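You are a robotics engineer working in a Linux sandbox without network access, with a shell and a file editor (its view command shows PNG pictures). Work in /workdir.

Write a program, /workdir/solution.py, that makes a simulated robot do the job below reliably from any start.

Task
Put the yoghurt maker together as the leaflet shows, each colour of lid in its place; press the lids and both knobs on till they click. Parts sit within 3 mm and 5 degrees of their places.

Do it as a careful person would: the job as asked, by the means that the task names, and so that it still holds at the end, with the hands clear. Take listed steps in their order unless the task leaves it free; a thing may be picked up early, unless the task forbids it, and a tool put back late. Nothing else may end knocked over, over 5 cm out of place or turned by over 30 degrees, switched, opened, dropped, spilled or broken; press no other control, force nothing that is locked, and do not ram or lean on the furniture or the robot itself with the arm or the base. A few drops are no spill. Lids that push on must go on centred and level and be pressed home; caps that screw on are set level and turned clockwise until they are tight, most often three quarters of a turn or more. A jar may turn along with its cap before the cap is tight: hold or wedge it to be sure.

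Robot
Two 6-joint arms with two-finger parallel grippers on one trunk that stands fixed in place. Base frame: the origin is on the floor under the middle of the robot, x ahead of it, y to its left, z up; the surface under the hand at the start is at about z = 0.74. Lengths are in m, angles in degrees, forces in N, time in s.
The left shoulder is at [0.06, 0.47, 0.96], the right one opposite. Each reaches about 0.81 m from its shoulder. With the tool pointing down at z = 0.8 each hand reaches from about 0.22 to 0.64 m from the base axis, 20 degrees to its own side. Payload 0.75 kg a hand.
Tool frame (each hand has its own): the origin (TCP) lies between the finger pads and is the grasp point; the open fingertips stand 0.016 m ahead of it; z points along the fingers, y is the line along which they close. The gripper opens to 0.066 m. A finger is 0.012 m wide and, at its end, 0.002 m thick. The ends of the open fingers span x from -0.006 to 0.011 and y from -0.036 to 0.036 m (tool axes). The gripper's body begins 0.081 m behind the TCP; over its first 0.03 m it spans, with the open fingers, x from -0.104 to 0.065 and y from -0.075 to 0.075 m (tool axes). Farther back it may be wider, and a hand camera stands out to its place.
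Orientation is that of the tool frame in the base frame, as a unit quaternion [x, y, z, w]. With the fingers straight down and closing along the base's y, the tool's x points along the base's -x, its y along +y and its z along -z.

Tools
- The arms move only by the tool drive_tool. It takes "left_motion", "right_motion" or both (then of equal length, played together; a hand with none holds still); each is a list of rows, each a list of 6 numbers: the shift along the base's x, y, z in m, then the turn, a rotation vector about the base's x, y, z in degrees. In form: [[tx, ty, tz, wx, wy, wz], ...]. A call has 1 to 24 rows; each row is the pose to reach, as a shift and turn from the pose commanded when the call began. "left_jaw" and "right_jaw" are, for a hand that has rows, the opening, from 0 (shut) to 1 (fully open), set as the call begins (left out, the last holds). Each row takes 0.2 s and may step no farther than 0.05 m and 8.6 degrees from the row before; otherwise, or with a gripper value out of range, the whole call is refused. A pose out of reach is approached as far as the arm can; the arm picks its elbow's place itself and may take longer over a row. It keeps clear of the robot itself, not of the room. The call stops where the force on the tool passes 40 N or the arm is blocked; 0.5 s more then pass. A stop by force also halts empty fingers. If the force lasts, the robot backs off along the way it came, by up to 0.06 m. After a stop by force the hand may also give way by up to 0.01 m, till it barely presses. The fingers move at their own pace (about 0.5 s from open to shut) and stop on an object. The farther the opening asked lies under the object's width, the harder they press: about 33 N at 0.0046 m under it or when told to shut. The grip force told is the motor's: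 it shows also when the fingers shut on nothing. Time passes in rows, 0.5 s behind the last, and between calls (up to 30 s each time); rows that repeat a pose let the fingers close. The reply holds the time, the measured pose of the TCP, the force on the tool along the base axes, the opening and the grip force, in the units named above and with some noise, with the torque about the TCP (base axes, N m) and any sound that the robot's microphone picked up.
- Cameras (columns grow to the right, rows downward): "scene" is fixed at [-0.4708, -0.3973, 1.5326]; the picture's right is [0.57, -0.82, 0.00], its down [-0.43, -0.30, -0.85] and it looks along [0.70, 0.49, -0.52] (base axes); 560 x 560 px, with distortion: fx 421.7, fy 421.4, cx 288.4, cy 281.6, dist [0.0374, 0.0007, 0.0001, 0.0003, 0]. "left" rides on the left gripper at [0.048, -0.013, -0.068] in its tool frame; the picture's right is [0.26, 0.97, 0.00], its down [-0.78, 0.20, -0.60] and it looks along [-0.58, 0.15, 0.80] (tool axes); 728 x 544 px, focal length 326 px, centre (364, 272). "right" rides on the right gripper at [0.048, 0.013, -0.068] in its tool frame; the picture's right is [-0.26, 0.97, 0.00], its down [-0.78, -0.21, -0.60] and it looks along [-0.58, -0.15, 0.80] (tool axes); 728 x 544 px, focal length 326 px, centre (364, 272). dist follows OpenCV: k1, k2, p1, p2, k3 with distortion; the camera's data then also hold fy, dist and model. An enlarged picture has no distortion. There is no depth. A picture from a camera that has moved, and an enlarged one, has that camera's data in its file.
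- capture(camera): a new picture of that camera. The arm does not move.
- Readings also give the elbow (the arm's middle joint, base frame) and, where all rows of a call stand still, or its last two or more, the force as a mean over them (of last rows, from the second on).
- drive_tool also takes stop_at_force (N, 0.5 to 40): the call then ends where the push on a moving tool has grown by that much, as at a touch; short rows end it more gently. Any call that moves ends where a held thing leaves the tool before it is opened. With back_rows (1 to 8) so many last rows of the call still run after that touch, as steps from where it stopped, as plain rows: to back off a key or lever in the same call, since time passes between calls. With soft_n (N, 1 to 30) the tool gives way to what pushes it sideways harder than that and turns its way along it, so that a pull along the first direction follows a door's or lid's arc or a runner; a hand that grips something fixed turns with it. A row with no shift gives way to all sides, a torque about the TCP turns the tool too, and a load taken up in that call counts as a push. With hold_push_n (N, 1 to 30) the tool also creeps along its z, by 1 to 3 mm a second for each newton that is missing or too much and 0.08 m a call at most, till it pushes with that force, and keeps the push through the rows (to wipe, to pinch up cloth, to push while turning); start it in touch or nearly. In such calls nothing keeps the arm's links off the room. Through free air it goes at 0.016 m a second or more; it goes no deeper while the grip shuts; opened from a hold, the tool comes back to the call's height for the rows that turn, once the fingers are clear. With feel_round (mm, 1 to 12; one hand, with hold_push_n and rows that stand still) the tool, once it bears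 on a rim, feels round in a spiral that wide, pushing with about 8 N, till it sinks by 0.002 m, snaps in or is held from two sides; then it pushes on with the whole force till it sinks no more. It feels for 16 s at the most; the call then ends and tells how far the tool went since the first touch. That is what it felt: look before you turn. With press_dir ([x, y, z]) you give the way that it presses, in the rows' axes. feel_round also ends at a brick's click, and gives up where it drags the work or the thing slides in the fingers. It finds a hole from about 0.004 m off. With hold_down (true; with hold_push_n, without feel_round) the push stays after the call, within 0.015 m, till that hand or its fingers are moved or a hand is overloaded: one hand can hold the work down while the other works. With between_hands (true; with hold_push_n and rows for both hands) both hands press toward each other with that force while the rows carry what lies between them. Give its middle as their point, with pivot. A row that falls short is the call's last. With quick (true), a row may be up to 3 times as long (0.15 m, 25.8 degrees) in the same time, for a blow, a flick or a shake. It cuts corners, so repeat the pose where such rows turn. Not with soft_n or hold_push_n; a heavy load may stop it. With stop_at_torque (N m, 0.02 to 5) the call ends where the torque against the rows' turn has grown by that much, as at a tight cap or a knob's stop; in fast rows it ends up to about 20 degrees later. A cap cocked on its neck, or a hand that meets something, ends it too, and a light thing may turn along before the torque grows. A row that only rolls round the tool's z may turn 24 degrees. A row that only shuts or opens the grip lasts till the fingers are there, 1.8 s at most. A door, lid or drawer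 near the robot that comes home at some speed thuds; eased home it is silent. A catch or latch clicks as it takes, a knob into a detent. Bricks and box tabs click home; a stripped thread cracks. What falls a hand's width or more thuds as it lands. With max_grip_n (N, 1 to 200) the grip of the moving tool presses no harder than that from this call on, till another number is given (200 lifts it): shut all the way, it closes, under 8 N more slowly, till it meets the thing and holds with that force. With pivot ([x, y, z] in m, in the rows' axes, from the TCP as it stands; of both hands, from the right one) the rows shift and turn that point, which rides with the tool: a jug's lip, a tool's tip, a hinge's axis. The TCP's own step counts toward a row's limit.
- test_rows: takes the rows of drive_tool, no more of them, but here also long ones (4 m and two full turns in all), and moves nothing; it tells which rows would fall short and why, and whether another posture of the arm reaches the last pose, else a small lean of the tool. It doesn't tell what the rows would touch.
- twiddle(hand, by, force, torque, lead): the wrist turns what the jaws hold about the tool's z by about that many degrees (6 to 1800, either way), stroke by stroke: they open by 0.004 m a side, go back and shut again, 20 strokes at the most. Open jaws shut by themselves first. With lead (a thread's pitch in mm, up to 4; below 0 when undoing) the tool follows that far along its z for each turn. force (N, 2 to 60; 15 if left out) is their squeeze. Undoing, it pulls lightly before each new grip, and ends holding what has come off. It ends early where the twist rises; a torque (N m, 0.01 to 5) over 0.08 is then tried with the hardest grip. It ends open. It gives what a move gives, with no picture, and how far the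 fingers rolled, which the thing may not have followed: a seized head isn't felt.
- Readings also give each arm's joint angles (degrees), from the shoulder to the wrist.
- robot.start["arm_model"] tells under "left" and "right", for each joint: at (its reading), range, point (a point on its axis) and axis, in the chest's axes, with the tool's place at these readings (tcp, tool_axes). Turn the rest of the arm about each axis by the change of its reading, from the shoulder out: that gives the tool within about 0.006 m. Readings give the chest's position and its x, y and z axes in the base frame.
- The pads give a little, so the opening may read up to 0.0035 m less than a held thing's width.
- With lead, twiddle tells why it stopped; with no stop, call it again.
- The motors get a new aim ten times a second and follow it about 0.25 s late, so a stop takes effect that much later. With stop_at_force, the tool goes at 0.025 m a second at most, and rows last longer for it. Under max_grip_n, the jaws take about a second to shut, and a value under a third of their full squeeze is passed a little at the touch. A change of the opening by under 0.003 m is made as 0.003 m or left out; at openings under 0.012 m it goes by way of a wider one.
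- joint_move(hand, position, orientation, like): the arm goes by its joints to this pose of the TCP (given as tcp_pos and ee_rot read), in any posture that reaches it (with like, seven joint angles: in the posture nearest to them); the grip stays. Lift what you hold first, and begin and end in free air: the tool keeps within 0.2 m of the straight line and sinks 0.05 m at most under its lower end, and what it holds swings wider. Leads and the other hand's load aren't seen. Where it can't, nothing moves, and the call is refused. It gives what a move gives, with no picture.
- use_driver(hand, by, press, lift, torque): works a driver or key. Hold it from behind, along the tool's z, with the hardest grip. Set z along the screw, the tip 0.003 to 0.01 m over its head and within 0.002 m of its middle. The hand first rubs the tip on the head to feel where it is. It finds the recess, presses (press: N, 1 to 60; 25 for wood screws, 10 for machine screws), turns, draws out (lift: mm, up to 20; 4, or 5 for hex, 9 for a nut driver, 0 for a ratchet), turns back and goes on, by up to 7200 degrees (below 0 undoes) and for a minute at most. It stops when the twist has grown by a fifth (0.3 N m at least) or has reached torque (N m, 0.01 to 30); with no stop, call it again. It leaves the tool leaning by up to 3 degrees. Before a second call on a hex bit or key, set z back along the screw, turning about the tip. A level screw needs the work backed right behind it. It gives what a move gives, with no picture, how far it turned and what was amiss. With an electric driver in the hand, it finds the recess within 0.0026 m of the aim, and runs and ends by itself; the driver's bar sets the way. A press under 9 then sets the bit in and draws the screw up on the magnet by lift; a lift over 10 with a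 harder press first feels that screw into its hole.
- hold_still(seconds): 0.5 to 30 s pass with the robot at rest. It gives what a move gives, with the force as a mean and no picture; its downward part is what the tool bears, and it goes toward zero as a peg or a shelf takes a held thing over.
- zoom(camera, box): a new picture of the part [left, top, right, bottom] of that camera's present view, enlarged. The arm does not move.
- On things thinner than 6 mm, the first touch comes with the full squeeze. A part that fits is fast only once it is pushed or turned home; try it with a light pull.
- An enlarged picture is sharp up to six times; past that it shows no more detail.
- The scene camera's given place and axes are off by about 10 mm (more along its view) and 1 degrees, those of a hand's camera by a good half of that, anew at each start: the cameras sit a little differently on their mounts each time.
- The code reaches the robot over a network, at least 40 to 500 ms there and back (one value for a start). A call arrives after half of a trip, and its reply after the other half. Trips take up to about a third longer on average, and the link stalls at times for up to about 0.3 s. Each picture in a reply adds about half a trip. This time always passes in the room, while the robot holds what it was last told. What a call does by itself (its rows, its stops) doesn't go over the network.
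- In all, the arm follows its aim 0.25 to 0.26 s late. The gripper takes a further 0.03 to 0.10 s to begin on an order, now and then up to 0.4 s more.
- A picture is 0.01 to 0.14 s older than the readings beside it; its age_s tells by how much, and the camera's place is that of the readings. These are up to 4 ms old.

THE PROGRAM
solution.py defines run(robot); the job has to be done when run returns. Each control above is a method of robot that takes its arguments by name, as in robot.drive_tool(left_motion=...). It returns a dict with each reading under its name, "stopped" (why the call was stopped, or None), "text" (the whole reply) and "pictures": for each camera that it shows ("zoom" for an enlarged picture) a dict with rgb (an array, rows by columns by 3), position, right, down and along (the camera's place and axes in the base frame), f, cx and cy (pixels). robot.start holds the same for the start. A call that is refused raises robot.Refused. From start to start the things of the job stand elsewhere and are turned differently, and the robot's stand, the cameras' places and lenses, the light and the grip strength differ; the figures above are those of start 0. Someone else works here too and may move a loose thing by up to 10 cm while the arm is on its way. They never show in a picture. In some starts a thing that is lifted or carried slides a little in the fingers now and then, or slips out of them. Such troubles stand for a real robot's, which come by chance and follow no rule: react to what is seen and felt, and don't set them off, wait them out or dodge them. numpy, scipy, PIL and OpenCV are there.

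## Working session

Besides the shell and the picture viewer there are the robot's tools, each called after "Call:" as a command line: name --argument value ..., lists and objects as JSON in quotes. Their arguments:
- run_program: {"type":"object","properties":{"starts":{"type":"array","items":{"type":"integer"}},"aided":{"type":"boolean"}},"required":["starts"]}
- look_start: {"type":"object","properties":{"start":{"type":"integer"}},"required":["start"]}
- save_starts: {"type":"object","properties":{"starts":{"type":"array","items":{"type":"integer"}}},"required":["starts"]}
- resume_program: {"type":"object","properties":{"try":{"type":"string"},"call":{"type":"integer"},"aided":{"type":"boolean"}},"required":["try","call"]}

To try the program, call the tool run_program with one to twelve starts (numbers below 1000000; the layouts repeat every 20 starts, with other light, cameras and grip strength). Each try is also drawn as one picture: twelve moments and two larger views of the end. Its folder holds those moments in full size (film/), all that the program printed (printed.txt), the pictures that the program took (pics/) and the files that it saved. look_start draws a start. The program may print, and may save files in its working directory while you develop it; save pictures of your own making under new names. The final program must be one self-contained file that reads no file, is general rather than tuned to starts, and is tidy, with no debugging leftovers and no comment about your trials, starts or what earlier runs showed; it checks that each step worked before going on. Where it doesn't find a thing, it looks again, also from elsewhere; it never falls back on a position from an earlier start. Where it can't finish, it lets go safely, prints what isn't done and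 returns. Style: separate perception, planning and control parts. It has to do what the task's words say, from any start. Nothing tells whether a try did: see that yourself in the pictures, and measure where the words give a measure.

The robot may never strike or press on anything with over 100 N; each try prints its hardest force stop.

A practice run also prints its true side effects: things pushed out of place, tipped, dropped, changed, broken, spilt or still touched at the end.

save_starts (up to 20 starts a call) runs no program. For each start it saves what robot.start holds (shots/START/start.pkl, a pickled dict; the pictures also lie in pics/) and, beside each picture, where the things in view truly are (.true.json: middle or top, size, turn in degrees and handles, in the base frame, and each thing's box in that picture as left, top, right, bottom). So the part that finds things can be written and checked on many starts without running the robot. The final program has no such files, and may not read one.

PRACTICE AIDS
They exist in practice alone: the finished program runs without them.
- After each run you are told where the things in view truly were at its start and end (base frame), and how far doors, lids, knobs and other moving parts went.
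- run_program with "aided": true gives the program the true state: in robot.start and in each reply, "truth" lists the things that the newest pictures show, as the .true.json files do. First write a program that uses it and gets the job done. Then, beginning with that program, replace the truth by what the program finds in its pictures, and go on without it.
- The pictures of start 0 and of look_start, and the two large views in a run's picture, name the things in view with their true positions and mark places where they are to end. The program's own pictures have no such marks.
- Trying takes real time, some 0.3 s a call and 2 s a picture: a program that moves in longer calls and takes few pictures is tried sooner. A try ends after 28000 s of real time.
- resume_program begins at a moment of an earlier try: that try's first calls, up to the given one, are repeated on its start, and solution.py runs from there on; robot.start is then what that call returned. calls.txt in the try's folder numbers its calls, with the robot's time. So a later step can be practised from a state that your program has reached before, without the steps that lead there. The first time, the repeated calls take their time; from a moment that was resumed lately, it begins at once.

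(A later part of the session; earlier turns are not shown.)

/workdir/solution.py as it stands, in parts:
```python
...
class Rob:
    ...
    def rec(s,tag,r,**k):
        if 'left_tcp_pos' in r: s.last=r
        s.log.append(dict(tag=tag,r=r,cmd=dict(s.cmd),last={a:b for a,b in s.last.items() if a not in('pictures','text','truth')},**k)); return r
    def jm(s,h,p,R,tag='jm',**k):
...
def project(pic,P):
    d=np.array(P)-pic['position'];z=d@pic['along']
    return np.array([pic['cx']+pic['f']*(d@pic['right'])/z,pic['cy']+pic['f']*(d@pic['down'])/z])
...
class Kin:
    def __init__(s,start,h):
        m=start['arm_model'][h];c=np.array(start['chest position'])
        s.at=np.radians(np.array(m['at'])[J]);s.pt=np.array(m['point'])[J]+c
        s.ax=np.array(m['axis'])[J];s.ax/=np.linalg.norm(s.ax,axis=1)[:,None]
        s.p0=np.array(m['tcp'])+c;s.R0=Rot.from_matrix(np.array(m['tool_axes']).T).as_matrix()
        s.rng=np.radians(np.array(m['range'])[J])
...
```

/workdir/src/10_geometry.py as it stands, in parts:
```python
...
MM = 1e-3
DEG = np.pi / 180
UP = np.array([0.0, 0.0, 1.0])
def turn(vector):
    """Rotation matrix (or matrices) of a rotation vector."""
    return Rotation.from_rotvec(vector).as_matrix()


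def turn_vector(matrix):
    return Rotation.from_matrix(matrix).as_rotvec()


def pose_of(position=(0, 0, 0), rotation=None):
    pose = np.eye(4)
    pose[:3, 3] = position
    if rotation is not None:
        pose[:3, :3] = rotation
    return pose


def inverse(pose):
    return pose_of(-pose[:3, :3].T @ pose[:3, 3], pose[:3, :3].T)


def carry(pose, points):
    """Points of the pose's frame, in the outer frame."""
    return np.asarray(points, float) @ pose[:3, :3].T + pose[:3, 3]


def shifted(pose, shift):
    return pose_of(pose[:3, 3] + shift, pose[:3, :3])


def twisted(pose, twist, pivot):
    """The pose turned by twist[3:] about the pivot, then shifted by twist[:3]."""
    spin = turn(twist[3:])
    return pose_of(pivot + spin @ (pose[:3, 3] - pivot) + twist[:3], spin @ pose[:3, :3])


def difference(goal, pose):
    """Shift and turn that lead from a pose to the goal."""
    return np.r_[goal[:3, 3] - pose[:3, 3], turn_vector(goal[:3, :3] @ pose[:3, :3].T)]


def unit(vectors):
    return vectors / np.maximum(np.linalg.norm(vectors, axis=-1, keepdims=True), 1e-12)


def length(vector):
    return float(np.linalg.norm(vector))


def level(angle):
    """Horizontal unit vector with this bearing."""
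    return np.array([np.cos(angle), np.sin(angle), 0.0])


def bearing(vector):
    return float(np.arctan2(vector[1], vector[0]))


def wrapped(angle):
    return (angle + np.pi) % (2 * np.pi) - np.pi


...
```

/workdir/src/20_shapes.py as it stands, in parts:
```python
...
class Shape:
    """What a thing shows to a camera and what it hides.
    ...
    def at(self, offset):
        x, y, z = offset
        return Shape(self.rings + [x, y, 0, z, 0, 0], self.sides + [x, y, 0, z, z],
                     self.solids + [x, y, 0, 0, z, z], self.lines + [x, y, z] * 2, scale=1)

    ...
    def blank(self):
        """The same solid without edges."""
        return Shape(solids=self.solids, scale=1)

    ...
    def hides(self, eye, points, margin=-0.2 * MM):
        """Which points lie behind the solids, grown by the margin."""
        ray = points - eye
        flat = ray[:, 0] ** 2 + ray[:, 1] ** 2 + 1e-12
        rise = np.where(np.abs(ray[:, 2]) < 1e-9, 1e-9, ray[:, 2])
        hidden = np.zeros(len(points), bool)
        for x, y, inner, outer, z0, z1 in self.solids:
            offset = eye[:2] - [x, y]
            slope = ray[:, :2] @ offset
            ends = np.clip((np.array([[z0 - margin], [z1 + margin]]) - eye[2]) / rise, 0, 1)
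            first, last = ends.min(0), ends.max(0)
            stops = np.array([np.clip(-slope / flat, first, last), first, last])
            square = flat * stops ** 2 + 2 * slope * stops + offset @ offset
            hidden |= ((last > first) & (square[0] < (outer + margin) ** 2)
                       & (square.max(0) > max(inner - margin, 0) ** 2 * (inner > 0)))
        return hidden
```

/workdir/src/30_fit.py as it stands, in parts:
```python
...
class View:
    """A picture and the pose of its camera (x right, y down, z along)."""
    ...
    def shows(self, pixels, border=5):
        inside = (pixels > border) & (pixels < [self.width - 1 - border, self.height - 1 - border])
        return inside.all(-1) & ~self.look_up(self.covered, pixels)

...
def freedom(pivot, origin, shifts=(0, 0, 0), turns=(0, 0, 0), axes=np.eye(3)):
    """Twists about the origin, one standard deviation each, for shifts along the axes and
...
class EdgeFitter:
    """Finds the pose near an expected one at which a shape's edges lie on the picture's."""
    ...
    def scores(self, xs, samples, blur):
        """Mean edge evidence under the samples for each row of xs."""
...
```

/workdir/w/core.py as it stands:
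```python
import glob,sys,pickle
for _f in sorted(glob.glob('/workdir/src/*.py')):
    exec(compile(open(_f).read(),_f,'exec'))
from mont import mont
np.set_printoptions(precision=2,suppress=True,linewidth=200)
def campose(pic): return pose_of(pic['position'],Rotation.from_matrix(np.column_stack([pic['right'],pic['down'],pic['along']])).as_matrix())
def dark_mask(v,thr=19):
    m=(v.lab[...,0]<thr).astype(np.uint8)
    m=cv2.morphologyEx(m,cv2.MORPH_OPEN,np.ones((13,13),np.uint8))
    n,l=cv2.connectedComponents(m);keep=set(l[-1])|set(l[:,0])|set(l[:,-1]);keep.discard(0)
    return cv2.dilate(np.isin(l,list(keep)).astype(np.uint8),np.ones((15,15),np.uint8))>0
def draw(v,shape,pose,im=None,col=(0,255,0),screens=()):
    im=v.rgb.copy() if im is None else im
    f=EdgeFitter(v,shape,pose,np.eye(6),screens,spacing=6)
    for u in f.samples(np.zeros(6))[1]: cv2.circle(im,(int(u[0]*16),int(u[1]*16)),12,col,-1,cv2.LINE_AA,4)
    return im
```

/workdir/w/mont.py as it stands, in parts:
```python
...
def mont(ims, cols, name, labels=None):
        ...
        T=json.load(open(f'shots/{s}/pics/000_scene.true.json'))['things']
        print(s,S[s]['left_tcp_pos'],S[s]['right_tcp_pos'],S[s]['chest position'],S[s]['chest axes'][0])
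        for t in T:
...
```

```bash
cd /workdir && python3 - <<'EOF'
import re
p='src/10_geometry.py';s=open(p).read()
s=s.replace('''def shifted(pose, shift):
    return pose_of(pose[:3, 3] + shift, pose[:3, :3])
''','''def shifted(pose, shift):
    moved = pose.copy()
    moved[..., :3, 3] += shift
    return moved
''')
s=s.replace('''    """Shift and turn that lead from a pose to the goal."""
    return np.r_[goal[:3, 3] - pose[:3, 3], turn_vector(goal[:3, :3] @ pose[:3, :3].T)]
''','''    """Shift and turn that lead from a pose to the goal; also for stacks of poses."""
    spin = goal[..., :3, :3] @ np.swapaxes(pose[..., :3, :3], -1, -2)
    return np.concatenate([(goal - pose)[..., :3, 3], turn_vector(spin)], axis=-1)


def between(start, goal, share):
    return twisted(start, share * difference(goal, start), start[:3, 3])


def standing(position, yaw=0.0):
    return pose_of(position, turn(yaw * UP))
''')
s=s.replace('''def length(vector):''','''def flat(vector):
    return np.asarray(vector) * [1, 1, 0]


def length(vector):''')
open(p,'w').write(s)
p='src/20_shapes.py';s=open(p).read()
s=s.replace("flat = ray[:, 0] ** 2","run = ray[:, 0] ** 2").replace("-slope / flat","-slope / run").replace("square = flat * stops","square = run * stops")
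open(p,'w').write(s)
EOF
cat > src/22_parts.py <<'EOF'
def rings(*edges):
    return [(0, 0, r, z, 0, 0) for r, z in edges]


def turned_part(edges, drums, bore=0):
    """A round part from its visible edges (r, z) and its drums (r, z0, z1), in mm."""
    return Shape(rings(*edges), [(0, 0, *drum) for drum in drums if drum[2] - drum[1] > 5],
                 [(0, 0, bore, *drum) for drum in drums])


@dataclass(frozen=True, eq=False)
class Kind:
    """A sort of loose part."""

    name: str
    shape: Shape
    radius: float
    height: float
    rim: tuple              # r and z of the edge by which it is sought
    width: float            # between the fingers
    tips: float             # height over its foot down to which the fingertips reach
    lead: float             # how far it goes into or over what takes it
    push: float             # N with which it is pressed home
    clicks: bool


JAR = Kind("jar",
           turned_part([(23, 0.5), (23, 52), (20.75, 60.5), (19.7, 62), (17.75, 62)],
                       [(23, 0, 52), (20.75, 52, 60.5), (19.7, 52, 62)], bore=17.75),
           23 * MM, 62 * MM, (18.7 * MM, 62 * MM), 46 * MM, 36 * MM, 12 * MM, 5, False)
LID = Kind("lid",
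           turned_part([(24.5, 0), (24.5, 12), (23.5, 13)], [(24.5, 0, 12), (23.5, 12, 13)]),
           24.5 * MM, 13 * MM, (24.2 * MM, 12 * MM), 49 * MM, 2.5 * MM, 10 * MM, 28, True)
TIMER_KNOB = Kind("timer knob",
                  turned_part([(13.9, 0), (13.9, 15.7), (12.35, 18)],
                              [(13.9, 0, 15.7), (12.35, 15.7, 18)]),
                  14 * MM, 18 * MM, (13.3 * MM, 16.5 * MM), 27.5 * MM, 4 * MM, 9 * MM, 28, True)
DOME_KNOB = Kind("dome knob",
                 turned_part([(12, 0), (16, 14), (16, 23), (13, 26)],
                             [(12, 0, 14), (16, 14, 23), (13, 23, 26)]),
                 16 * MM, 26 * MM, (15.5 * MM, 23 * MM), 32 * MM, 11 * MM, 10 * MM, 28, True)

DOME_TOP = 59.5 * MM
STUD = turned_part([(12, 0), (4, 0), (3, 10)], [(4, 0, 9), (3, 9, 10)])
DOME = Kind("dome",
            Shape(rings((100.5, 0), (100.5, 57)), [(0, 0, 101, 0, 55)]) + STUD.at(DOME_TOP * UP),
            101 * MM, 69.5 * MM, (101 * MM, 56 * MM), 8 * MM, 61 * MM, 8 * MM, 5, False)

# The base. Its x axis points away from the control box, so that its y points to the left.
SOCKETS = [np.array([0, 0, 30 * MM])] + [65 * MM * level(angle * DEG) + 30 * MM * UP
                                         for angle in (30, 90, 150, 210, 270, 330)]
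LID_COLOURS = ["white", "yellow", "red", "yellow", "blue", "red", "blue"]
JAR_SHOULDER = 52 * MM
SHAFT = np.array([-124, 0, 30]) * MM
DOME_SEAT = np.array([0, 0, 48]) * MM
BASE_RADIUS = 103 * MM
LIP = (94.7 * MM, 56 * MM)

SOCKET = Shape(rings=[(0, 0, 23.7, 0, -1, -1), (0, 0, 27, 0, 1, 1), (0, 0, 23.7, 10.2, 0, 0),
                      (0, 0, 25, 12, 0, 1), (0, 0, 27, 12, -1, 0)],
               solids=[(0, 0, 23.7, 27, -1, 10.2), (0, 0, 25, 27, 10, 12)])
BOWL = Shape(rings=[(0, 0, 93.85, 56, 1, 1), (0, 0, 95.5, 56, -1, 0), (0, 0, 103, 48, 0, 0)],
             solids=[(0, 0, 93.85, 95.5, 0, 56), (0, 0, 93.85, 103, 0, 48)])
CONTROL_BOX = (Shape(rings=[(-124, -28, 3, 30, 1, 1)])
               + turned_part([(3, 8), (2, 9)], [(3, 0, 8)]).at(SHAFT))
BOX_OUTLINE = Shape(lines=[(-147, -38, 27, -147, 38, 27), (-140, 44.5, 27, -98, 44.5, 27),
                           (-140, -44.5, 27, -98, -44.5, 27)])
EMPTY_BASE = sum((SOCKET.at(socket) for socket in SOCKETS), BOWL + CONTROL_BOX)

# The leaflet: x up along its slope, y to the left, z out of its face.
LEAFLET_SIZE = (305 * MM, 420 * MM)
LEAFLET_LEAN = turn([0, -60 * DEG, 0])
LEAFLET = Shape(
    rings=[(78.8, -151.5, 42, 0, 0, 0)]
    + [(78.8 + 26.8 * np.cos(angle), -151.5 + 26.8 * np.sin(angle), 10, 0, 0, 0)
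       for angle in np.arange(30, 360, 60) * DEG],
    lines=[(12, y, 0, 275, y, 0) for y in (-100.5, 0, 100.5)]
    + [(5, y, 0, 305, y, 0) for y in (-210, 210)]
    + [(x, -200, 0, x, 200, 0) for x in (5, 143.6, 274.8, 305)])

TABLE = 0.74
TRAY = 0.746


# The hand, in the tool's frame. Each section of a finger gives z, the span in x, and the span
# in y, counted outward from the plane of the pad.
FINGER = np.array([(16, -1.2, 8.6, 0, 2.2), (-25, -16.2, 16.8, 4, 20.1), (-45, -23.6, 24, 6, 25),
                   (-56, -27, 34, 7, 26), (-78, -20, 24, 7, 26)]) * MM
HAND_BODY = np.array([(-25, 25, -75, 75, -111, -78), (42, 68, -25, 25, -100, -64),
                      (-104, -40, -28, 28, -140, -98)]) * MM
PINCH = np.array([3, 0, 10]) * MM
FULL_OPENING = 66 * MM


def finger_sections(opening):
    """Corners of the fingers: by finger, section and corner."""
    return np.array([[[(x, side * (opening / 2 + y), z) for x in (x0, x1) for y in (y0, y1)]
                      for z, x0, x1, y0, y1 in FINGER] for side in (-1, 1)])


def finger_outlines(opening):
    """The edges of the fingers that a hand's camera sees against the background."""
    lines = []
    for tip, middle, back, *_ in finger_sections(opening):
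        lines += [np.r_[tip[0], tip[2]], np.r_[tip[0], back[0]], np.r_[tip[3], middle[3]]]
    return Shape(lines=lines, scale=1)


def hand_points(opening):
    """Points spread over the hand's surface."""
    sections = finger_sections(opening)
    fingers = np.linspace(sections[:, :-1], sections[:, 1:], 5, endpoint=False)
    boxes = [np.stack(np.meshgrid(np.linspace(x0, x1, 3), np.linspace(y0, y1, 5), [z0, z1]), -1)
             for x0, x1, y0, y1, z0, z1 in HAND_BODY]
    return np.vstack([points.reshape(-1, 3) for points in [fingers] + boxes])


EOF
cat > src/25_model.py <<'EOF'
# ---------------------------------------------------------------------------
# An arm's kinematics, and how the true arm differs from its readings.
# ---------------------------------------------------------------------------

JOINTS = [0, 1, 3, 4, 5, 6]


class Chain:
    """The six joints of an arm, as the robot describes them. Works on stacks, too."""

    def __init__(self, start, side):
        model = start["arm_model"][side]
        chest = pose_of(start["chest position"], np.transpose(start["chest axes"]))
        self.rest = np.radians(model["at"])[JOINTS]
        self.limits = np.radians(model["range"])[JOINTS]
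        self.points = carry(chest, model["point"])[JOINTS]
        self.axes = unit(np.array(model["axis"])[JOINTS] @ chest[:3, :3].T)
        self.tool = pose_of(carry(chest, model["tcp"]),
                            turn(turn_vector(chest[:3, :3] @ np.transpose(model["tool_axes"]))))
        self.screws = np.zeros((6, 4, 4))
        self.screws[:, :3, :3] = np.cross(np.eye(3), self.axes[:, None])
        self.screws[:, :3, 3] = np.cross(self.points, self.axes)
        self.shoulder = self.points[1]
        self.wrist = carry(inverse(self.tool), self.points[4])

    def frames(self, joints):
        angles = (joints - self.rest)[..., None, None]
        steps = (np.eye(4) + np.sin(angles) * self.screws
                 + (1 - np.cos(angles)) * (self.screws @ self.screws))
        for k in range(1, 6):
            steps[..., k, :, :] = steps[..., k - 1, :, :] @ steps[..., k, :, :]
        return steps

    def forward(self, joints):
        return self.frames(joints)[..., 5, :, :] @ self.tool

    def solve(self, poses, joints, rounds=30):
        """Joint angles for the poses, by damped Newton steps from the given ones."""
        joints = np.broadcast_to(joints, poses.shape[:-2] + (6,))
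        for _ in range(rounds):
            frames = self.frames(joints)
            tool = frames[..., 5, :, :] @ self.tool
            axes = (frames[..., :3, :3] @ self.axes[..., None])[..., 0]
            points = (frames[..., :3, :3] @ self.points[..., None])[..., 0] + frames[..., :3, 3]
            effects = np.concatenate([np.cross(axes, tool[..., None, :3, 3] - points), axes], -1)
            step = np.linalg.solve(effects @ np.swapaxes(effects, -1, -2) + 1e-5 * np.eye(6),
                                   effects @ difference(poses, tool)[..., None])[..., 0]
            largest = np.abs(step).max(-1, keepdims=True)
            joints = joints + step * 0.3 / np.maximum(largest, 0.3)
            if largest.max() < 1e-6:
                break
        return joints


class ArmModel:
    """True poses of the tool and its camera for the joint angles that the motors read."""

    # Likely sizes of the errors: joint zeros, the camera's shift and turn, the arm's shift.
    LIKELY = np.r_[np.array([2, 1.5, 1.5, 4, 3, 3]) * DEG, [7 * MM] * 3, [0.7 * DEG] * 3,
                   [1 * MM] * 3]
    REACH = (0.21, 0.588)
    WRIST_BEND = 14 * DEG

    def __init__(self, start, side):
        self.chain = Chain(start, side)
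        self.mount = inverse(tool_reading(start, side)) @ camera_reading(start["pictures"][side])
        self.errors = np.zeros(len(self.LIKELY))

    def lens(self):
        """The camera's pose in the tool's frame."""
        return self.mount @ pose_of(self.errors[6:9], turn(self.errors[9:12]))

    def tool(self, joints):
        return shifted(self.chain.forward(joints + self.errors[:6]), self.errors[12:])

    def camera(self, joints):
        return self.tool(joints) @ self.lens()

    def joints_for(self, poses, near):
        zeros = self.errors[:6]
        return self.chain.solve(shifted(poses, -self.errors[12:]), near + zeros) - zeros

    def heading_to(self, point):
        return bearing(point - self.chain.shoulder)

    def stretch(self, poses):
        """Distance of the wrist from the shoulder."""
        wrists = poses[..., :3, :3] @ self.chain.wrist + poses[..., :3, 3]
        return np.linalg.norm(wrists - self.chain.shoulder, axis=-1)

    def reaches(self, poses):
        """Which of a stack of poses the arm takes with ease, its wrist bent downward."""
        chain, stretch = self.chain, self.stretch(poses)
        good = (stretch > self.REACH[0]) & (stretch < self.REACH[1])
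        if good.any():
            seed = chain.rest.copy()
            seed[0] += wrapped(self.heading_to(poses[good, :3, 3].mean(0))
                               - self.heading_to(chain.points[4]))
            seed[1:] = np.radians([20, 90, 0, 60, 0])
            joints = self.joints_for(poses[good], seed)
            room = np.minimum(joints - chain.limits[:, 0], chain.limits[:, 1] - joints).min(1)
            miss = np.abs(difference(poses[good], self.tool(joints))).max(1)
            good[good] = ((miss < 1e-3) & (room > 8 * DEG) & (joints[:, 4] > self.WRIST_BEND)
                          & (np.abs(joints[:, 3]) < 65 * DEG))
        return good


def tool_reading(reply, side):
    return pose_of(reply[f"{side}_tcp_pos"],
                   Rotation.from_quat(reply[f"{side}_ee_rot"]).as_matrix())


def camera_reading(picture):
    axes = np.column_stack([picture["right"], picture["down"], picture["along"]])
    return pose_of(picture["position"], turn(turn_vector(axes)))


def tool_rotation(heading, tilt):
    """Fingers down and closing level, tipped outward along the heading; the camera is inward."""
    return turn(heading * UP) @ turn([0, np.pi - tilt, 0])


EOF
cat > src/32_find.py <<'EOF'
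# ---------------------------------------------------------------------------
# Perception: finding things anywhere in a picture.
# ---------------------------------------------------------------------------


def finger_mask(view, tool, opening, margin):
    """The pixels that the fingers cover, with a margin in pixels."""
    mask = np.zeros((view.height, view.width), np.uint8)
    for sections in finger_sections(opening):
        for piece in zip(sections[:-1], sections[1:]):
            corners = carry(tool, np.vstack(piece))
            points = np.linspace(corners[:, None], corners[None], 9).reshape(-1, 3)
            points = points[(points - view.eye) @ view.camera[:3, 2] > 2 * MM]
            if len(points):
                cv2.fillConvexPoly(mask, cv2.convexHull(view.project(points).astype(np.int32)), 1)
    return cv2.dilate(mask, np.ones((2 * margin + 1,) * 2, np.uint8)) > 0


def find_fingers(pictures, lens):
    """The camera's pose in the tool's frame, and the fit of the open fingers that gives it.
    They stay dark in all the pictures, while the background changes."""
    brightest = np.max([picture["rgb"] for picture in pictures], axis=0)
    view = View(dict(pictures[0], rgb=brightest), lens)
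    twists = freedom(view.eye, np.zeros(3), [6 * MM] * 3, [0.6 * DEG] * 3)
    fit = EdgeFitter(view, finger_outlines(FULL_OPENING), np.eye(4), twists).fit(6, 600)
    return inverse(fit.pose) @ lens, fit


class Overhead:
    """A picture spread out on a level plane, with rows along x and columns along y."""

    CELL = 1.5 * MM
    GRID = np.stack(np.meshgrid(np.arange(0.14, 0.92, CELL), np.arange(-0.68, 0.68, CELL),
                                indexing="ij"), axis=-1).astype(np.float32)

    def __init__(self, view, height):
        points = np.dstack([self.GRID, np.full(self.GRID.shape[:2], height, np.float32)])
        pixels = view.project(points).astype(np.float32)
        steep = unit(view.eye - points)[..., 2] > 0.35
        self.seen = view.shows(pixels) & steep
        self.lab = cv2.remap(view.lab, pixels, None, cv2.INTER_LINEAR)
        self._directions = None

    def directions(self):
        """Doubled direction of the colour gradient, levelled to at most one."""
        if self._directions is None:
            gx, gy = (cv2.Sobel(self.lab, cv2.CV_32F, *order) / 8 for order in ((0, 1), (1, 0)))
            xx, yy, xy = (gx * gx).sum(2), (gy * gy).sum(2), (gx * gy).sum(2)
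            strength = np.sqrt(xx + yy)
            weight = self.seen / ((strength + 1e-6) * (strength + 1.5))
            self._directions = [(xx - yy) * weight, 2 * xy * weight]
        return self._directions

    def ring_evidence(self, radius, width):
        """For a ring about each cell: its edge evidence, and the share of it in view."""
        reach = int((radius + 2 * width) / self.CELL) + 1
        dx, dy = np.mgrid[-reach:reach + 1, -reach:reach + 1] * self.CELL
        band = np.exp(-0.5 * ((np.hypot(dx, dy) - radius) / width) ** 2)
        band /= band.sum()
        angle = 2 * np.arctan2(dy, dx)

        def gather(image, kernel):
            return cv2.filter2D(image.astype(np.float32), -1, kernel,
                                borderType=cv2.BORDER_CONSTANT)

        along, across = self.directions()
        return (gather(along, band * np.cos(angle)) + gather(across, band * np.sin(angle)),
                gather(self.seen, band))


def ring_centres(views, rim, floor, count, width=1.2 * MM):
    """The feet of the things that best show this rim, (r, z), standing on the floor."""
    radius, height = rim
    evidence, share = np.sum([Overhead(view, floor + height).ring_evidence(radius, width)
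                              for view in views], axis=0)
    worth = evidence / (share + 0.5)
    window = np.ones((int(min(radius, 0.03) / Overhead.CELL) | 1,) * 2, np.uint8)
    cells = np.argwhere((worth == cv2.dilate(worth, window)) & (worth > 0.05))
    cells = cells[np.argsort(-worth[tuple(cells.T)])[:count]]
    return [np.r_[Overhead.GRID[tuple(cell)], floor] for cell in cells]


def find_base(view, shape, shake):
    """Fit of the base wherever it stands; `shake` is how far the camera may be off: (m, rad)."""
    fits = []
    for foot in ring_centres([view], LIP, TABLE, 2, width=2 * MM + shake[0] / 2):
        twists = np.hstack([freedom(foot, foot, [shake[0] + 3 * MM] * 2 + [shake[0]],
                                    [shake[1], shake[1], 7 * DEG])])
        for yaw in (0, -20 * DEG, 20 * DEG):
            fits.append(EdgeFitter(view, shape, standing(foot, yaw), twists).fit(2, 500))
            if fits[-1].good(0.65, 300):
                return fits[-1]
    return max(fits, key=lambda fit: fit.support * fit.matched, default=None)


def box_side(views, pose):
    """The base's pose, turned by sixths so that its control box is where the pictures show it."""
    def evidence(candidate):
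        twists = freedom(pose[:3, 3], pose[:3, 3], [0.7 * MM] * 3)
        return sum(EdgeFitter(view, BOX_OUTLINE + CONTROL_BOX + BOWL.blank(), candidate, twists)
                   .fit(0).matched for view in views)

    return max((pose @ standing(0, sixth * 60 * DEG) for sixth in range(6)), key=evidence)


def find_leaflet(views, behind):
    """The leaflet's pose, sought on a grid about the point `behind` and then fitted."""
    expected = pose_of(behind, LEAFLET_LEAN)
    twists = freedom(behind, behind, [0.05, 0.08, 0], [0, 0, 7 * DEG])
    fitters = [EdgeFitter(view, LEAFLET, expected, twists, spacing=12) for view in views]
    samples = [fitter.samples(np.zeros(3)) for fitter in fitters]
    steps = np.stack(np.meshgrid(np.arange(-2, 2.01, 0.1), np.arange(-2, 2.01, 0.1),
                                 np.arange(-2, 2.01, 0.4)), axis=-1).reshape(-1, 3)
    xs = np.linalg.lstsq(fitters[0].twists, twists @ steps.T, rcond=None)[0].T
    worth = sum(len(seen[0]) * fitter.scores(xs, seen, 2.5)
                for fitter, seen in zip(fitters, samples) if len(seen[0]))
    best = fitters[0].pose(xs[np.argmax(worth)])
    twists = freedom(best[:3, 3], best[:3, 3], [4 * MM, 4 * MM, 1 * MM], [0, 0, 1.5 * DEG])
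    return max((EdgeFitter(view, LEAFLET, best, twists).fit(1) for view in views),
               key=lambda fit: fit.matched)


EOF
cat > src/35_calibration.py <<'EOF'
# ---------------------------------------------------------------------------
# Perception: learning the arms' errors from pictures of the base.
# ---------------------------------------------------------------------------


def whitening(spread, shift, angle):
    """Matrix that scales a pose's error to standard deviations, given a floor to its spread."""
    floor = np.diag(np.repeat([shift, angle], 3) ** 2)
    return np.linalg.inv(np.linalg.cholesky(spread + floor))


class Calibration:
    """Joint estimate of both arms' errors and of the places where the base has stood."""

    LIKELY_STAND = np.array([0.1, 0.1, 0.3 * MM, 30 * DEG])

    def __init__(self, models):
        self.models = list(models)
        self.stands = []
        self.sightings = []
        self.lenses = {}
        self.values = np.zeros(len(self.models) * len(ArmModel.LIKELY))
        self.spread = np.eye(len(self.values))

    def apply(self, values):
        """Sets the models' errors; gives the base's pose at each stand."""
        errors, moves = np.split(values, [len(self.models) * len(ArmModel.LIKELY)])
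        for model, error in zip(self.models, errors.reshape(len(self.models), -1)):
            model.errors = error * ArmModel.LIKELY
        return [twisted(stand, np.r_[move[:3], 0, 0, move[3]], stand[:3, 3])
                for stand, move in zip(self.stands, moves.reshape(-1, 4) * self.LIKELY_STAND)]

    def base(self):
        return self.apply(self.values)[-1]

    def misses(self, values):
        stands, misses = self.apply(values), [values]
        for model, joints, seen, stand, scale in self.sightings:
            miss = scale @ difference(model.camera(joints) @ seen, stands[stand])
            misses.append(miss / (1 + (miss @ miss / 30) ** 2) ** 0.2)
        for model, (lens, scale) in self.lenses.items():
            misses.append(scale @ difference(model.lens() @ inverse(lens), np.eye(4)))
        return np.concatenate(misses)

    def solve(self):
        result = least_squares(self.misses, self.values, method="lm")
        self.values = result.x
        self.spread = np.linalg.inv(result.jac.T @ result.jac)
        self.apply(self.values)

    def add_fingers(self, model, lens, fit):
        self.lenses[model] = (lens, whitening(4 * fit.spread, 0.3 * MM, 0.4 * DEG))
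        self.solve()

    def add_stand(self, pose):
        self.stands.append(standing(np.r_[pose[:2, 3], TABLE], bearing(pose[:3, 0])))
        self.values = np.r_[self.values, np.zeros(4)]

    def add_sighting(self, model, joints, view, fit):
        self.sightings.append((model, joints, inverse(view.camera) @ fit.pose, len(self.stands) - 1,
                               whitening(4 * fit.spread, 0.3 * MM, 0.1 * DEG)))
        self.solve()

    def doubts(self, model, joints):
        """Twists, one standard deviation each, by which the base may seem out of place in a
        picture taken with these joint angles."""
        base, camera = self.base(), model.camera(joints)
        twists = []
        for step in np.linalg.cholesky(self.spread).T * 0.01:
            other = self.apply(self.values + step)[-1]
            twists.append(difference(camera @ inverse(model.camera(joints)) @ other, base) * 100)
        self.apply(self.values)
        return np.transpose(twists)


EOF
cat > src/60_arm.py <<'EOF'
# ---------------------------------------------------------------------------
# Control: one arm, moved by true poses.
# ---------------------------------------------------------------------------


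class Arm:
    """Moves a hand along true poses, making up for the friction in its soft joints."""

    # A joint sticks while its command lies within SLACK of where it is, less SAG.
    SLACK = np.array([0.2, 0.55, 0.45, 0.2, 0.2, 0.2]) * DEG
    SAG = np.array([0, 1.0, 0.6, 0, 0, 0]) * DEG
    MOST_ROWS = 24

    def __init__(self, robot, side):
        self.robot, self.side = robot, side
        self.model = ArmModel(robot.start, side)
        self.slack = np.zeros(6)
        self.fingers_known = False
        self.note(robot.start)

    def note(self, reply):
        self.reply = reply
        self.opening = reply[f"{self.side}_opening"]
        self.joints = self.model.chain.solve(
            tool_reading(reply, self.side), np.radians(reply[f"{self.side}_joint angles"])[JOINTS])

    @property
    def pose(self):
        return self.model.tool(self.joints)

    def call(self, rows, opening=None, **options):
        """One call of drive_tool; the rows are twists in m and radians."""
        if opening is not None:
            options[f"{self.side}_jaw"] = float(np.clip(opening / FULL_OPENING, 0, 1))
        options[f"{self.side}_motion"] = (np.array(rows) / np.repeat([1, DEG], 3)).tolist()
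        self.note(self.robot.drive_tool(**options))
        return self.reply

    def follow(self, poses, **options):
        """Drives through the poses, one a row, and tells whether it was not stopped."""
        chain, before = self.model.chain, self.joints
        joints, slack, commands = self.joints, self.slack, []
        for pose in poses:
            step = self.model.joints_for(pose, joints) - joints
            joints = joints + step
            slack = np.clip(slack + 4 * step, -self.SLACK, self.SLACK)
            commands.append(joints - self.SAG + slack)
        origin = chain.forward(before - self.SAG + self.slack)
        self.call(difference(chain.forward(np.array(commands)), origin), **options)
        self.slack = np.clip(slack + joints - self.joints, -self.SLACK, self.SLACK)
        return not self.reply["stopped"]

    def move(self, *goals, pace=0.03, rest=1, **options):
        """Moves in straight lines through the goals, easing off at each; `pace` is the longest
        step of a row. Tells whether it was not stopped."""
        poses, start = [], self.pose
        for goal in goals:
            twist = difference(goal, start)
            count = int(np.ceil(1.5 * max(length(twist[:3]) / pace, length(twist[3:]) / (6 * DEG))))
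            shares = np.arange(1, count + 1) / max(count, 1)
            poses += [between(start, goal, s * s * (3 - 2 * s)) for s in shares]
            start = goal
        poses += [start] * rest
        parts = np.array_split(np.array(poses), -(-len(poses) // self.MOST_ROWS))
        return all(self.follow(part, **options) for part in parts)

    def settle(self, goal, across=0.7 * MM, along=1 * MM, point=PINCH, rounds=6):
        """Nudges until a point of the tool is where the goal has it, and tells whether it is."""
        def there():
            miss = carry(goal, point) - carry(self.pose, point)
            return length(miss[:2]) < across and abs(miss[2]) < along

        for _ in range(rounds):
            if there() or not self.move(goal, pace=0.01, rest=0):
                break
        return there()

    def set_opening(self, opening):
        self.call(np.zeros((1, 6)), opening)

    def picture(self):
        """A new picture of the hand's camera, and the joint angles at which it was taken."""
        picture = self.robot.capture(camera=self.side)["pictures"][self.side]
        reading = camera_reading(picture) @ inverse(self.model.mount)
        return picture, self.model.chain.solve(reading, self.joints)

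    def view(self, picture, joints):
        view = View(picture, self.model.camera(joints))
        view.tool = self.model.tool(joints)
        view.covered = finger_mask(view, view.tool, self.opening, 4 if self.fingers_known else 25)
        return view

    def look(self):
        return self.view(*self.picture())


EOF
mkdir -p dev && cat > dev/harness.py <<'EOF'

# ---- development harness (not part of the final program) ----
import pickle as _pickle, time as _time, traceback as _tb
_LOG=[];_FITS=[];_OUT=open('log.txt','w');_STATE=dict(t=0,n=0,truth={},pic=None)
def dbg(*a):
    _OUT.write(f"[{_STATE['n']:4d} {_STATE['t']:6.1f}] "+' '.join(np.array2string(np.asarray(x),precision=2,suppress_small=True,max_line_width=200) if isinstance(x,np.ndarray) else f'{x:.2f}' if isinstance(x,float) else str(x) for x in a)+'\n');_OUT.flush()
class _Spy:
    def __init__(s,robot):
        s._r=robot;s.start=robot.start;s.Refused=robot.Refused;s._rec('start',{},robot.start)
    def _rec(s,name,k,r):
        q={a:b for a,b in r.items() if a!='pictures'};q['pictures']={}
        for c,p in r.get('pictures',{}).items():
            p['id']=(len(_LOG),c);q['pictures'][c]=dict(p,rgb=cv2.imencode('.png',p['rgb'],[cv2.IMWRITE_PNG_COMPRESSION,1])[1])
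        _STATE['n']=len(_LOG);_STATE['t']=r.get('t',_STATE['t']);_LOG.append(dict(name=name,k=k,r=q))
        if 'truth' in r:
            T=r['truth'];_STATE['truth']=T if isinstance(T,list) else T['things']
        if name!='start':
            extra=[l for l in r.get('text','').split('\n') if l and not l.startswith(('t:','left_','right_','chest','left j','right j'))]
            if name!='capture' and (extra or r.get('stopped')):dbg('   >>',name,r.get('stopped'),extra)
    def __getattr__(s,name):
        def f(**k):
            r=getattr(s._r,name)(**k);s._rec(name,k,r);return r
        return f
_vinit=View.__init__
def _vi(self,picture,camera):_vinit(self,picture,camera);self.id=picture.get('id')
View.__init__=_vi
_ofit=EdgeFitter.fit
def _fit(self,*a,**k):
    f=_ofit(self,*a,**k);v=self.view
    _FITS.append(dict(id=v.id,camera=v.camera,covered=np.packbits(v.covered) if not _FITS or _FITS[-1]['id']!=v.id else None,shape=vars(self.shape),expected=self.expected,twists=self.twists,screens=[(vars(a),b) for a,b in self.screens],fit=vars(f),n=_STATE['n']))
    return f
EdgeFitter.fit=_fit
_run=run
def run(robot):
    t0=_time.time()
    try:_run(_Spy(robot))
    except Exception:
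        dbg(_tb.format_exc());print(_tb.format_exc()[-1200:])
    finally:
        dbg('real',_time.time()-t0,'cpu',_time.process_time());_pickle.dump((_LOG,_FITS),open('log.pkl','wb'))
EOF
cat > dev/build.sh <<'EOF'
#!/bin/bash
# usage: dev/build.sh [extra files]  -> solution.py with the harness
cd /workdir; cat src/*.py "$@" dev/harness.py > solution.py; python3 -m py_compile solution.py && wc -l solution.py
EOF
chmod +x dev/build.sh
cat > w/t1.py <<'EOF'
from core import *
import time
ims=[];lab=[]
for s in range(20):
    st=pickle.load(open(f'shots/{s}/start.pkl','rb'))
    for h in('left','right'):
        m=ArmModel(st,h);t=time.time();lens,fit=find_fingers([st['pictures'][h]],m.mount);d=inverse(m.mount)@lens
        v=View(st['pictures'][h],lens);mask=finger_mask(v,np.eye(4),.066,3)
        im=draw(View(st['pictures'][h],m.mount),finger_outlines(.066),fit.pose);im[cv2.morphologyEx(mask.astype(np.uint8),cv2.MORPH_GRADIENT,np.ones((3,3)))>0]=(255,0,255)
        print(s,h,f'{fit.support:.2f} {fit.matched} {time.time()-t:.1f}s',d[:3,3]/MM,turn_vector(d[:3,:3])/DEG)
        ims.append(cv2.resize(im,None,fx=.42,fy=.42,interpolation=cv2.INTER_AREA));lab.append(f'{s}{h}')
mont(ims,6,'w/a.png',lab)
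EOF
rm -f w/a.png; python3 w/t1.py
```

```text
0 left 0.99 145 0.6s [ 5.74 -2.31 -7.73] [0.02 0.25 0.16]
0 right 0.99 170 0.5s [ 7.16  1.14 12.56] [-0.13 -0.3   0.76]
1 left 0.96 158 0.5s [-0.56  4.38  4.54] [-0.53  0.32  0.08]
1 right 0.94 129 0.5s [  4.94   0.46 -23.65] [ 0.35 -0.34  0.08]
2 left 0.98 161 0.5s [2.7  4.74 5.68] [ 0.1  -0.12  0.42]
2 right 0.96 159 0.5s [0.85 2.63 4.72] [-0.46  0.05  0.22]
3 left 1.00 142 0.5s [ -0.76  -1.   -10.18] [-0.04 -0.23  0.22]
3 right 0.99 155 0.5s [-0.37  1.03 -1.35] [-0.26 -0.4  -0.35]
4 left 0.97 156 0.5s [ 3.49 -3.52  4.54] [0.2  0.18 0.25]
4 right 0.99 154 0.5s [ 1.05  0.35 -1.93] [0.27 0.03 0.31]
5 left 1.00 154 0.5s [ 2.12  1.57 -2.97] [ 0.08 -0.45  0.36]
5 right 0.91 143 0.5s [-2.77 -9.38 10.29] [0.12 0.34 0.35]
6 left 0.95 132 0.5s [  3.69  -0.67 -12.93] [-0.48  0.4   0.2 ]
6 right 0.96 156 0.5s [ 0.83 -2.17  2.7 ] [0.35 0.34 0.52]
7 left 1.00 168 0.5s [-2.64 -1.61  6.22] [ 0.3  -0.21  0.1 ]
7 right 0.99 170 0.5s [3.83 2.34 9.49] [0.38 1.1  0.18]
8 left 0.99 150 0.4s [ 0.82  3.01 -3.65] [0.39 0.61 0.1 ]
8 right 0.99 138 0.4s [ -3.25   0.45 -11.39] [ 0.22 -0.28 -0.81]
9 left 0.97 151 0.5s [ 6.17  5.5  -0.6 ] [0.16 0.2  0.06]
9 right 0.99 146 0.4s [-5.46  0.38 -5.04] [ 0.14 -0.17  0.02]
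10 left 0.99 133 0.4s [ -4.79   4.59 -18.12] [-0.2  -0.42  0.11]
10 right 1.00 168 0.5s [1.3  0.54 6.81] [ 0.1  -0.58  0.65]
11 left 0.98 151 0.5s [ 1.46 -0.82 -3.11] [ 0.02  0.17 -0.28]
11 right 0.91 135 0.5s [ 1.67 -1.66 -5.28] [ 0.34  0.05 -0.15]
12 left 1.00 164 0.5s [ 0.45 -3.6   8.49] [-0.07  0.8  -0.55]
12 right 0.97 141 0.4s [ 2.65  8.09 -6.53] [ 0.14  0.27 -0.35]
13 left 0.99 158 0.4s [ 4.72 -5.83  7.12] [ 0.24  0.9  -0.32]
13 right 0.97 141 0.4s [-7.01 -2.68 -7.27] [ 0.04  0.11 -0.69]
14 left 0.97 156 0.5s [ 1.45 -2.24 -0.29] [ 0.34 -0.11  0.39]
14 right 0.99 152 0.5s [ 4.24  3.77 -2.15] [0.01 0.27 0.39]
15 left 0.99 149 0.5s [-5.32 -0.15 -3.73] [ 0.7  -0.05 -0.31]
15 right 0.99 148 0.5s [ 0.02 -1.07 -6.31] [ 0.13  0.29 -0.05]
16 left 0.99 160 0.5s [-1.84  1.57  2.51] [0.04 0.46 0.22]
16 right 0.96 154 0.5s [-2.99  4.11  2.73] [-0.07 -0.64  0.29]
17 left 0.96 153 0.5s [ 0.32 -1.32  0.39] [ 0.6  -0.17 -0.06]
17 right 0.94 142 0.4s [-4.64 -4.19 -3.97] [-0.28 -0.66  0.12]
18 left 1.00 164 0.5s [1.25 0.4  3.06] [ 0.31 -0.29  0.21]
18 right 0.95 135 0.4s [ 1.43  3.15 -9.03] [ 0.52 -0.5   0.24]
19 left 0.97 144 0.4s [-1.48 -1.91 -5.57] [0.08 0.11 0.15]
19 right 0.98 154 0.5s [-2.76 -0.97 -1.38] [ 0.48 -0.58 -0.06]
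```

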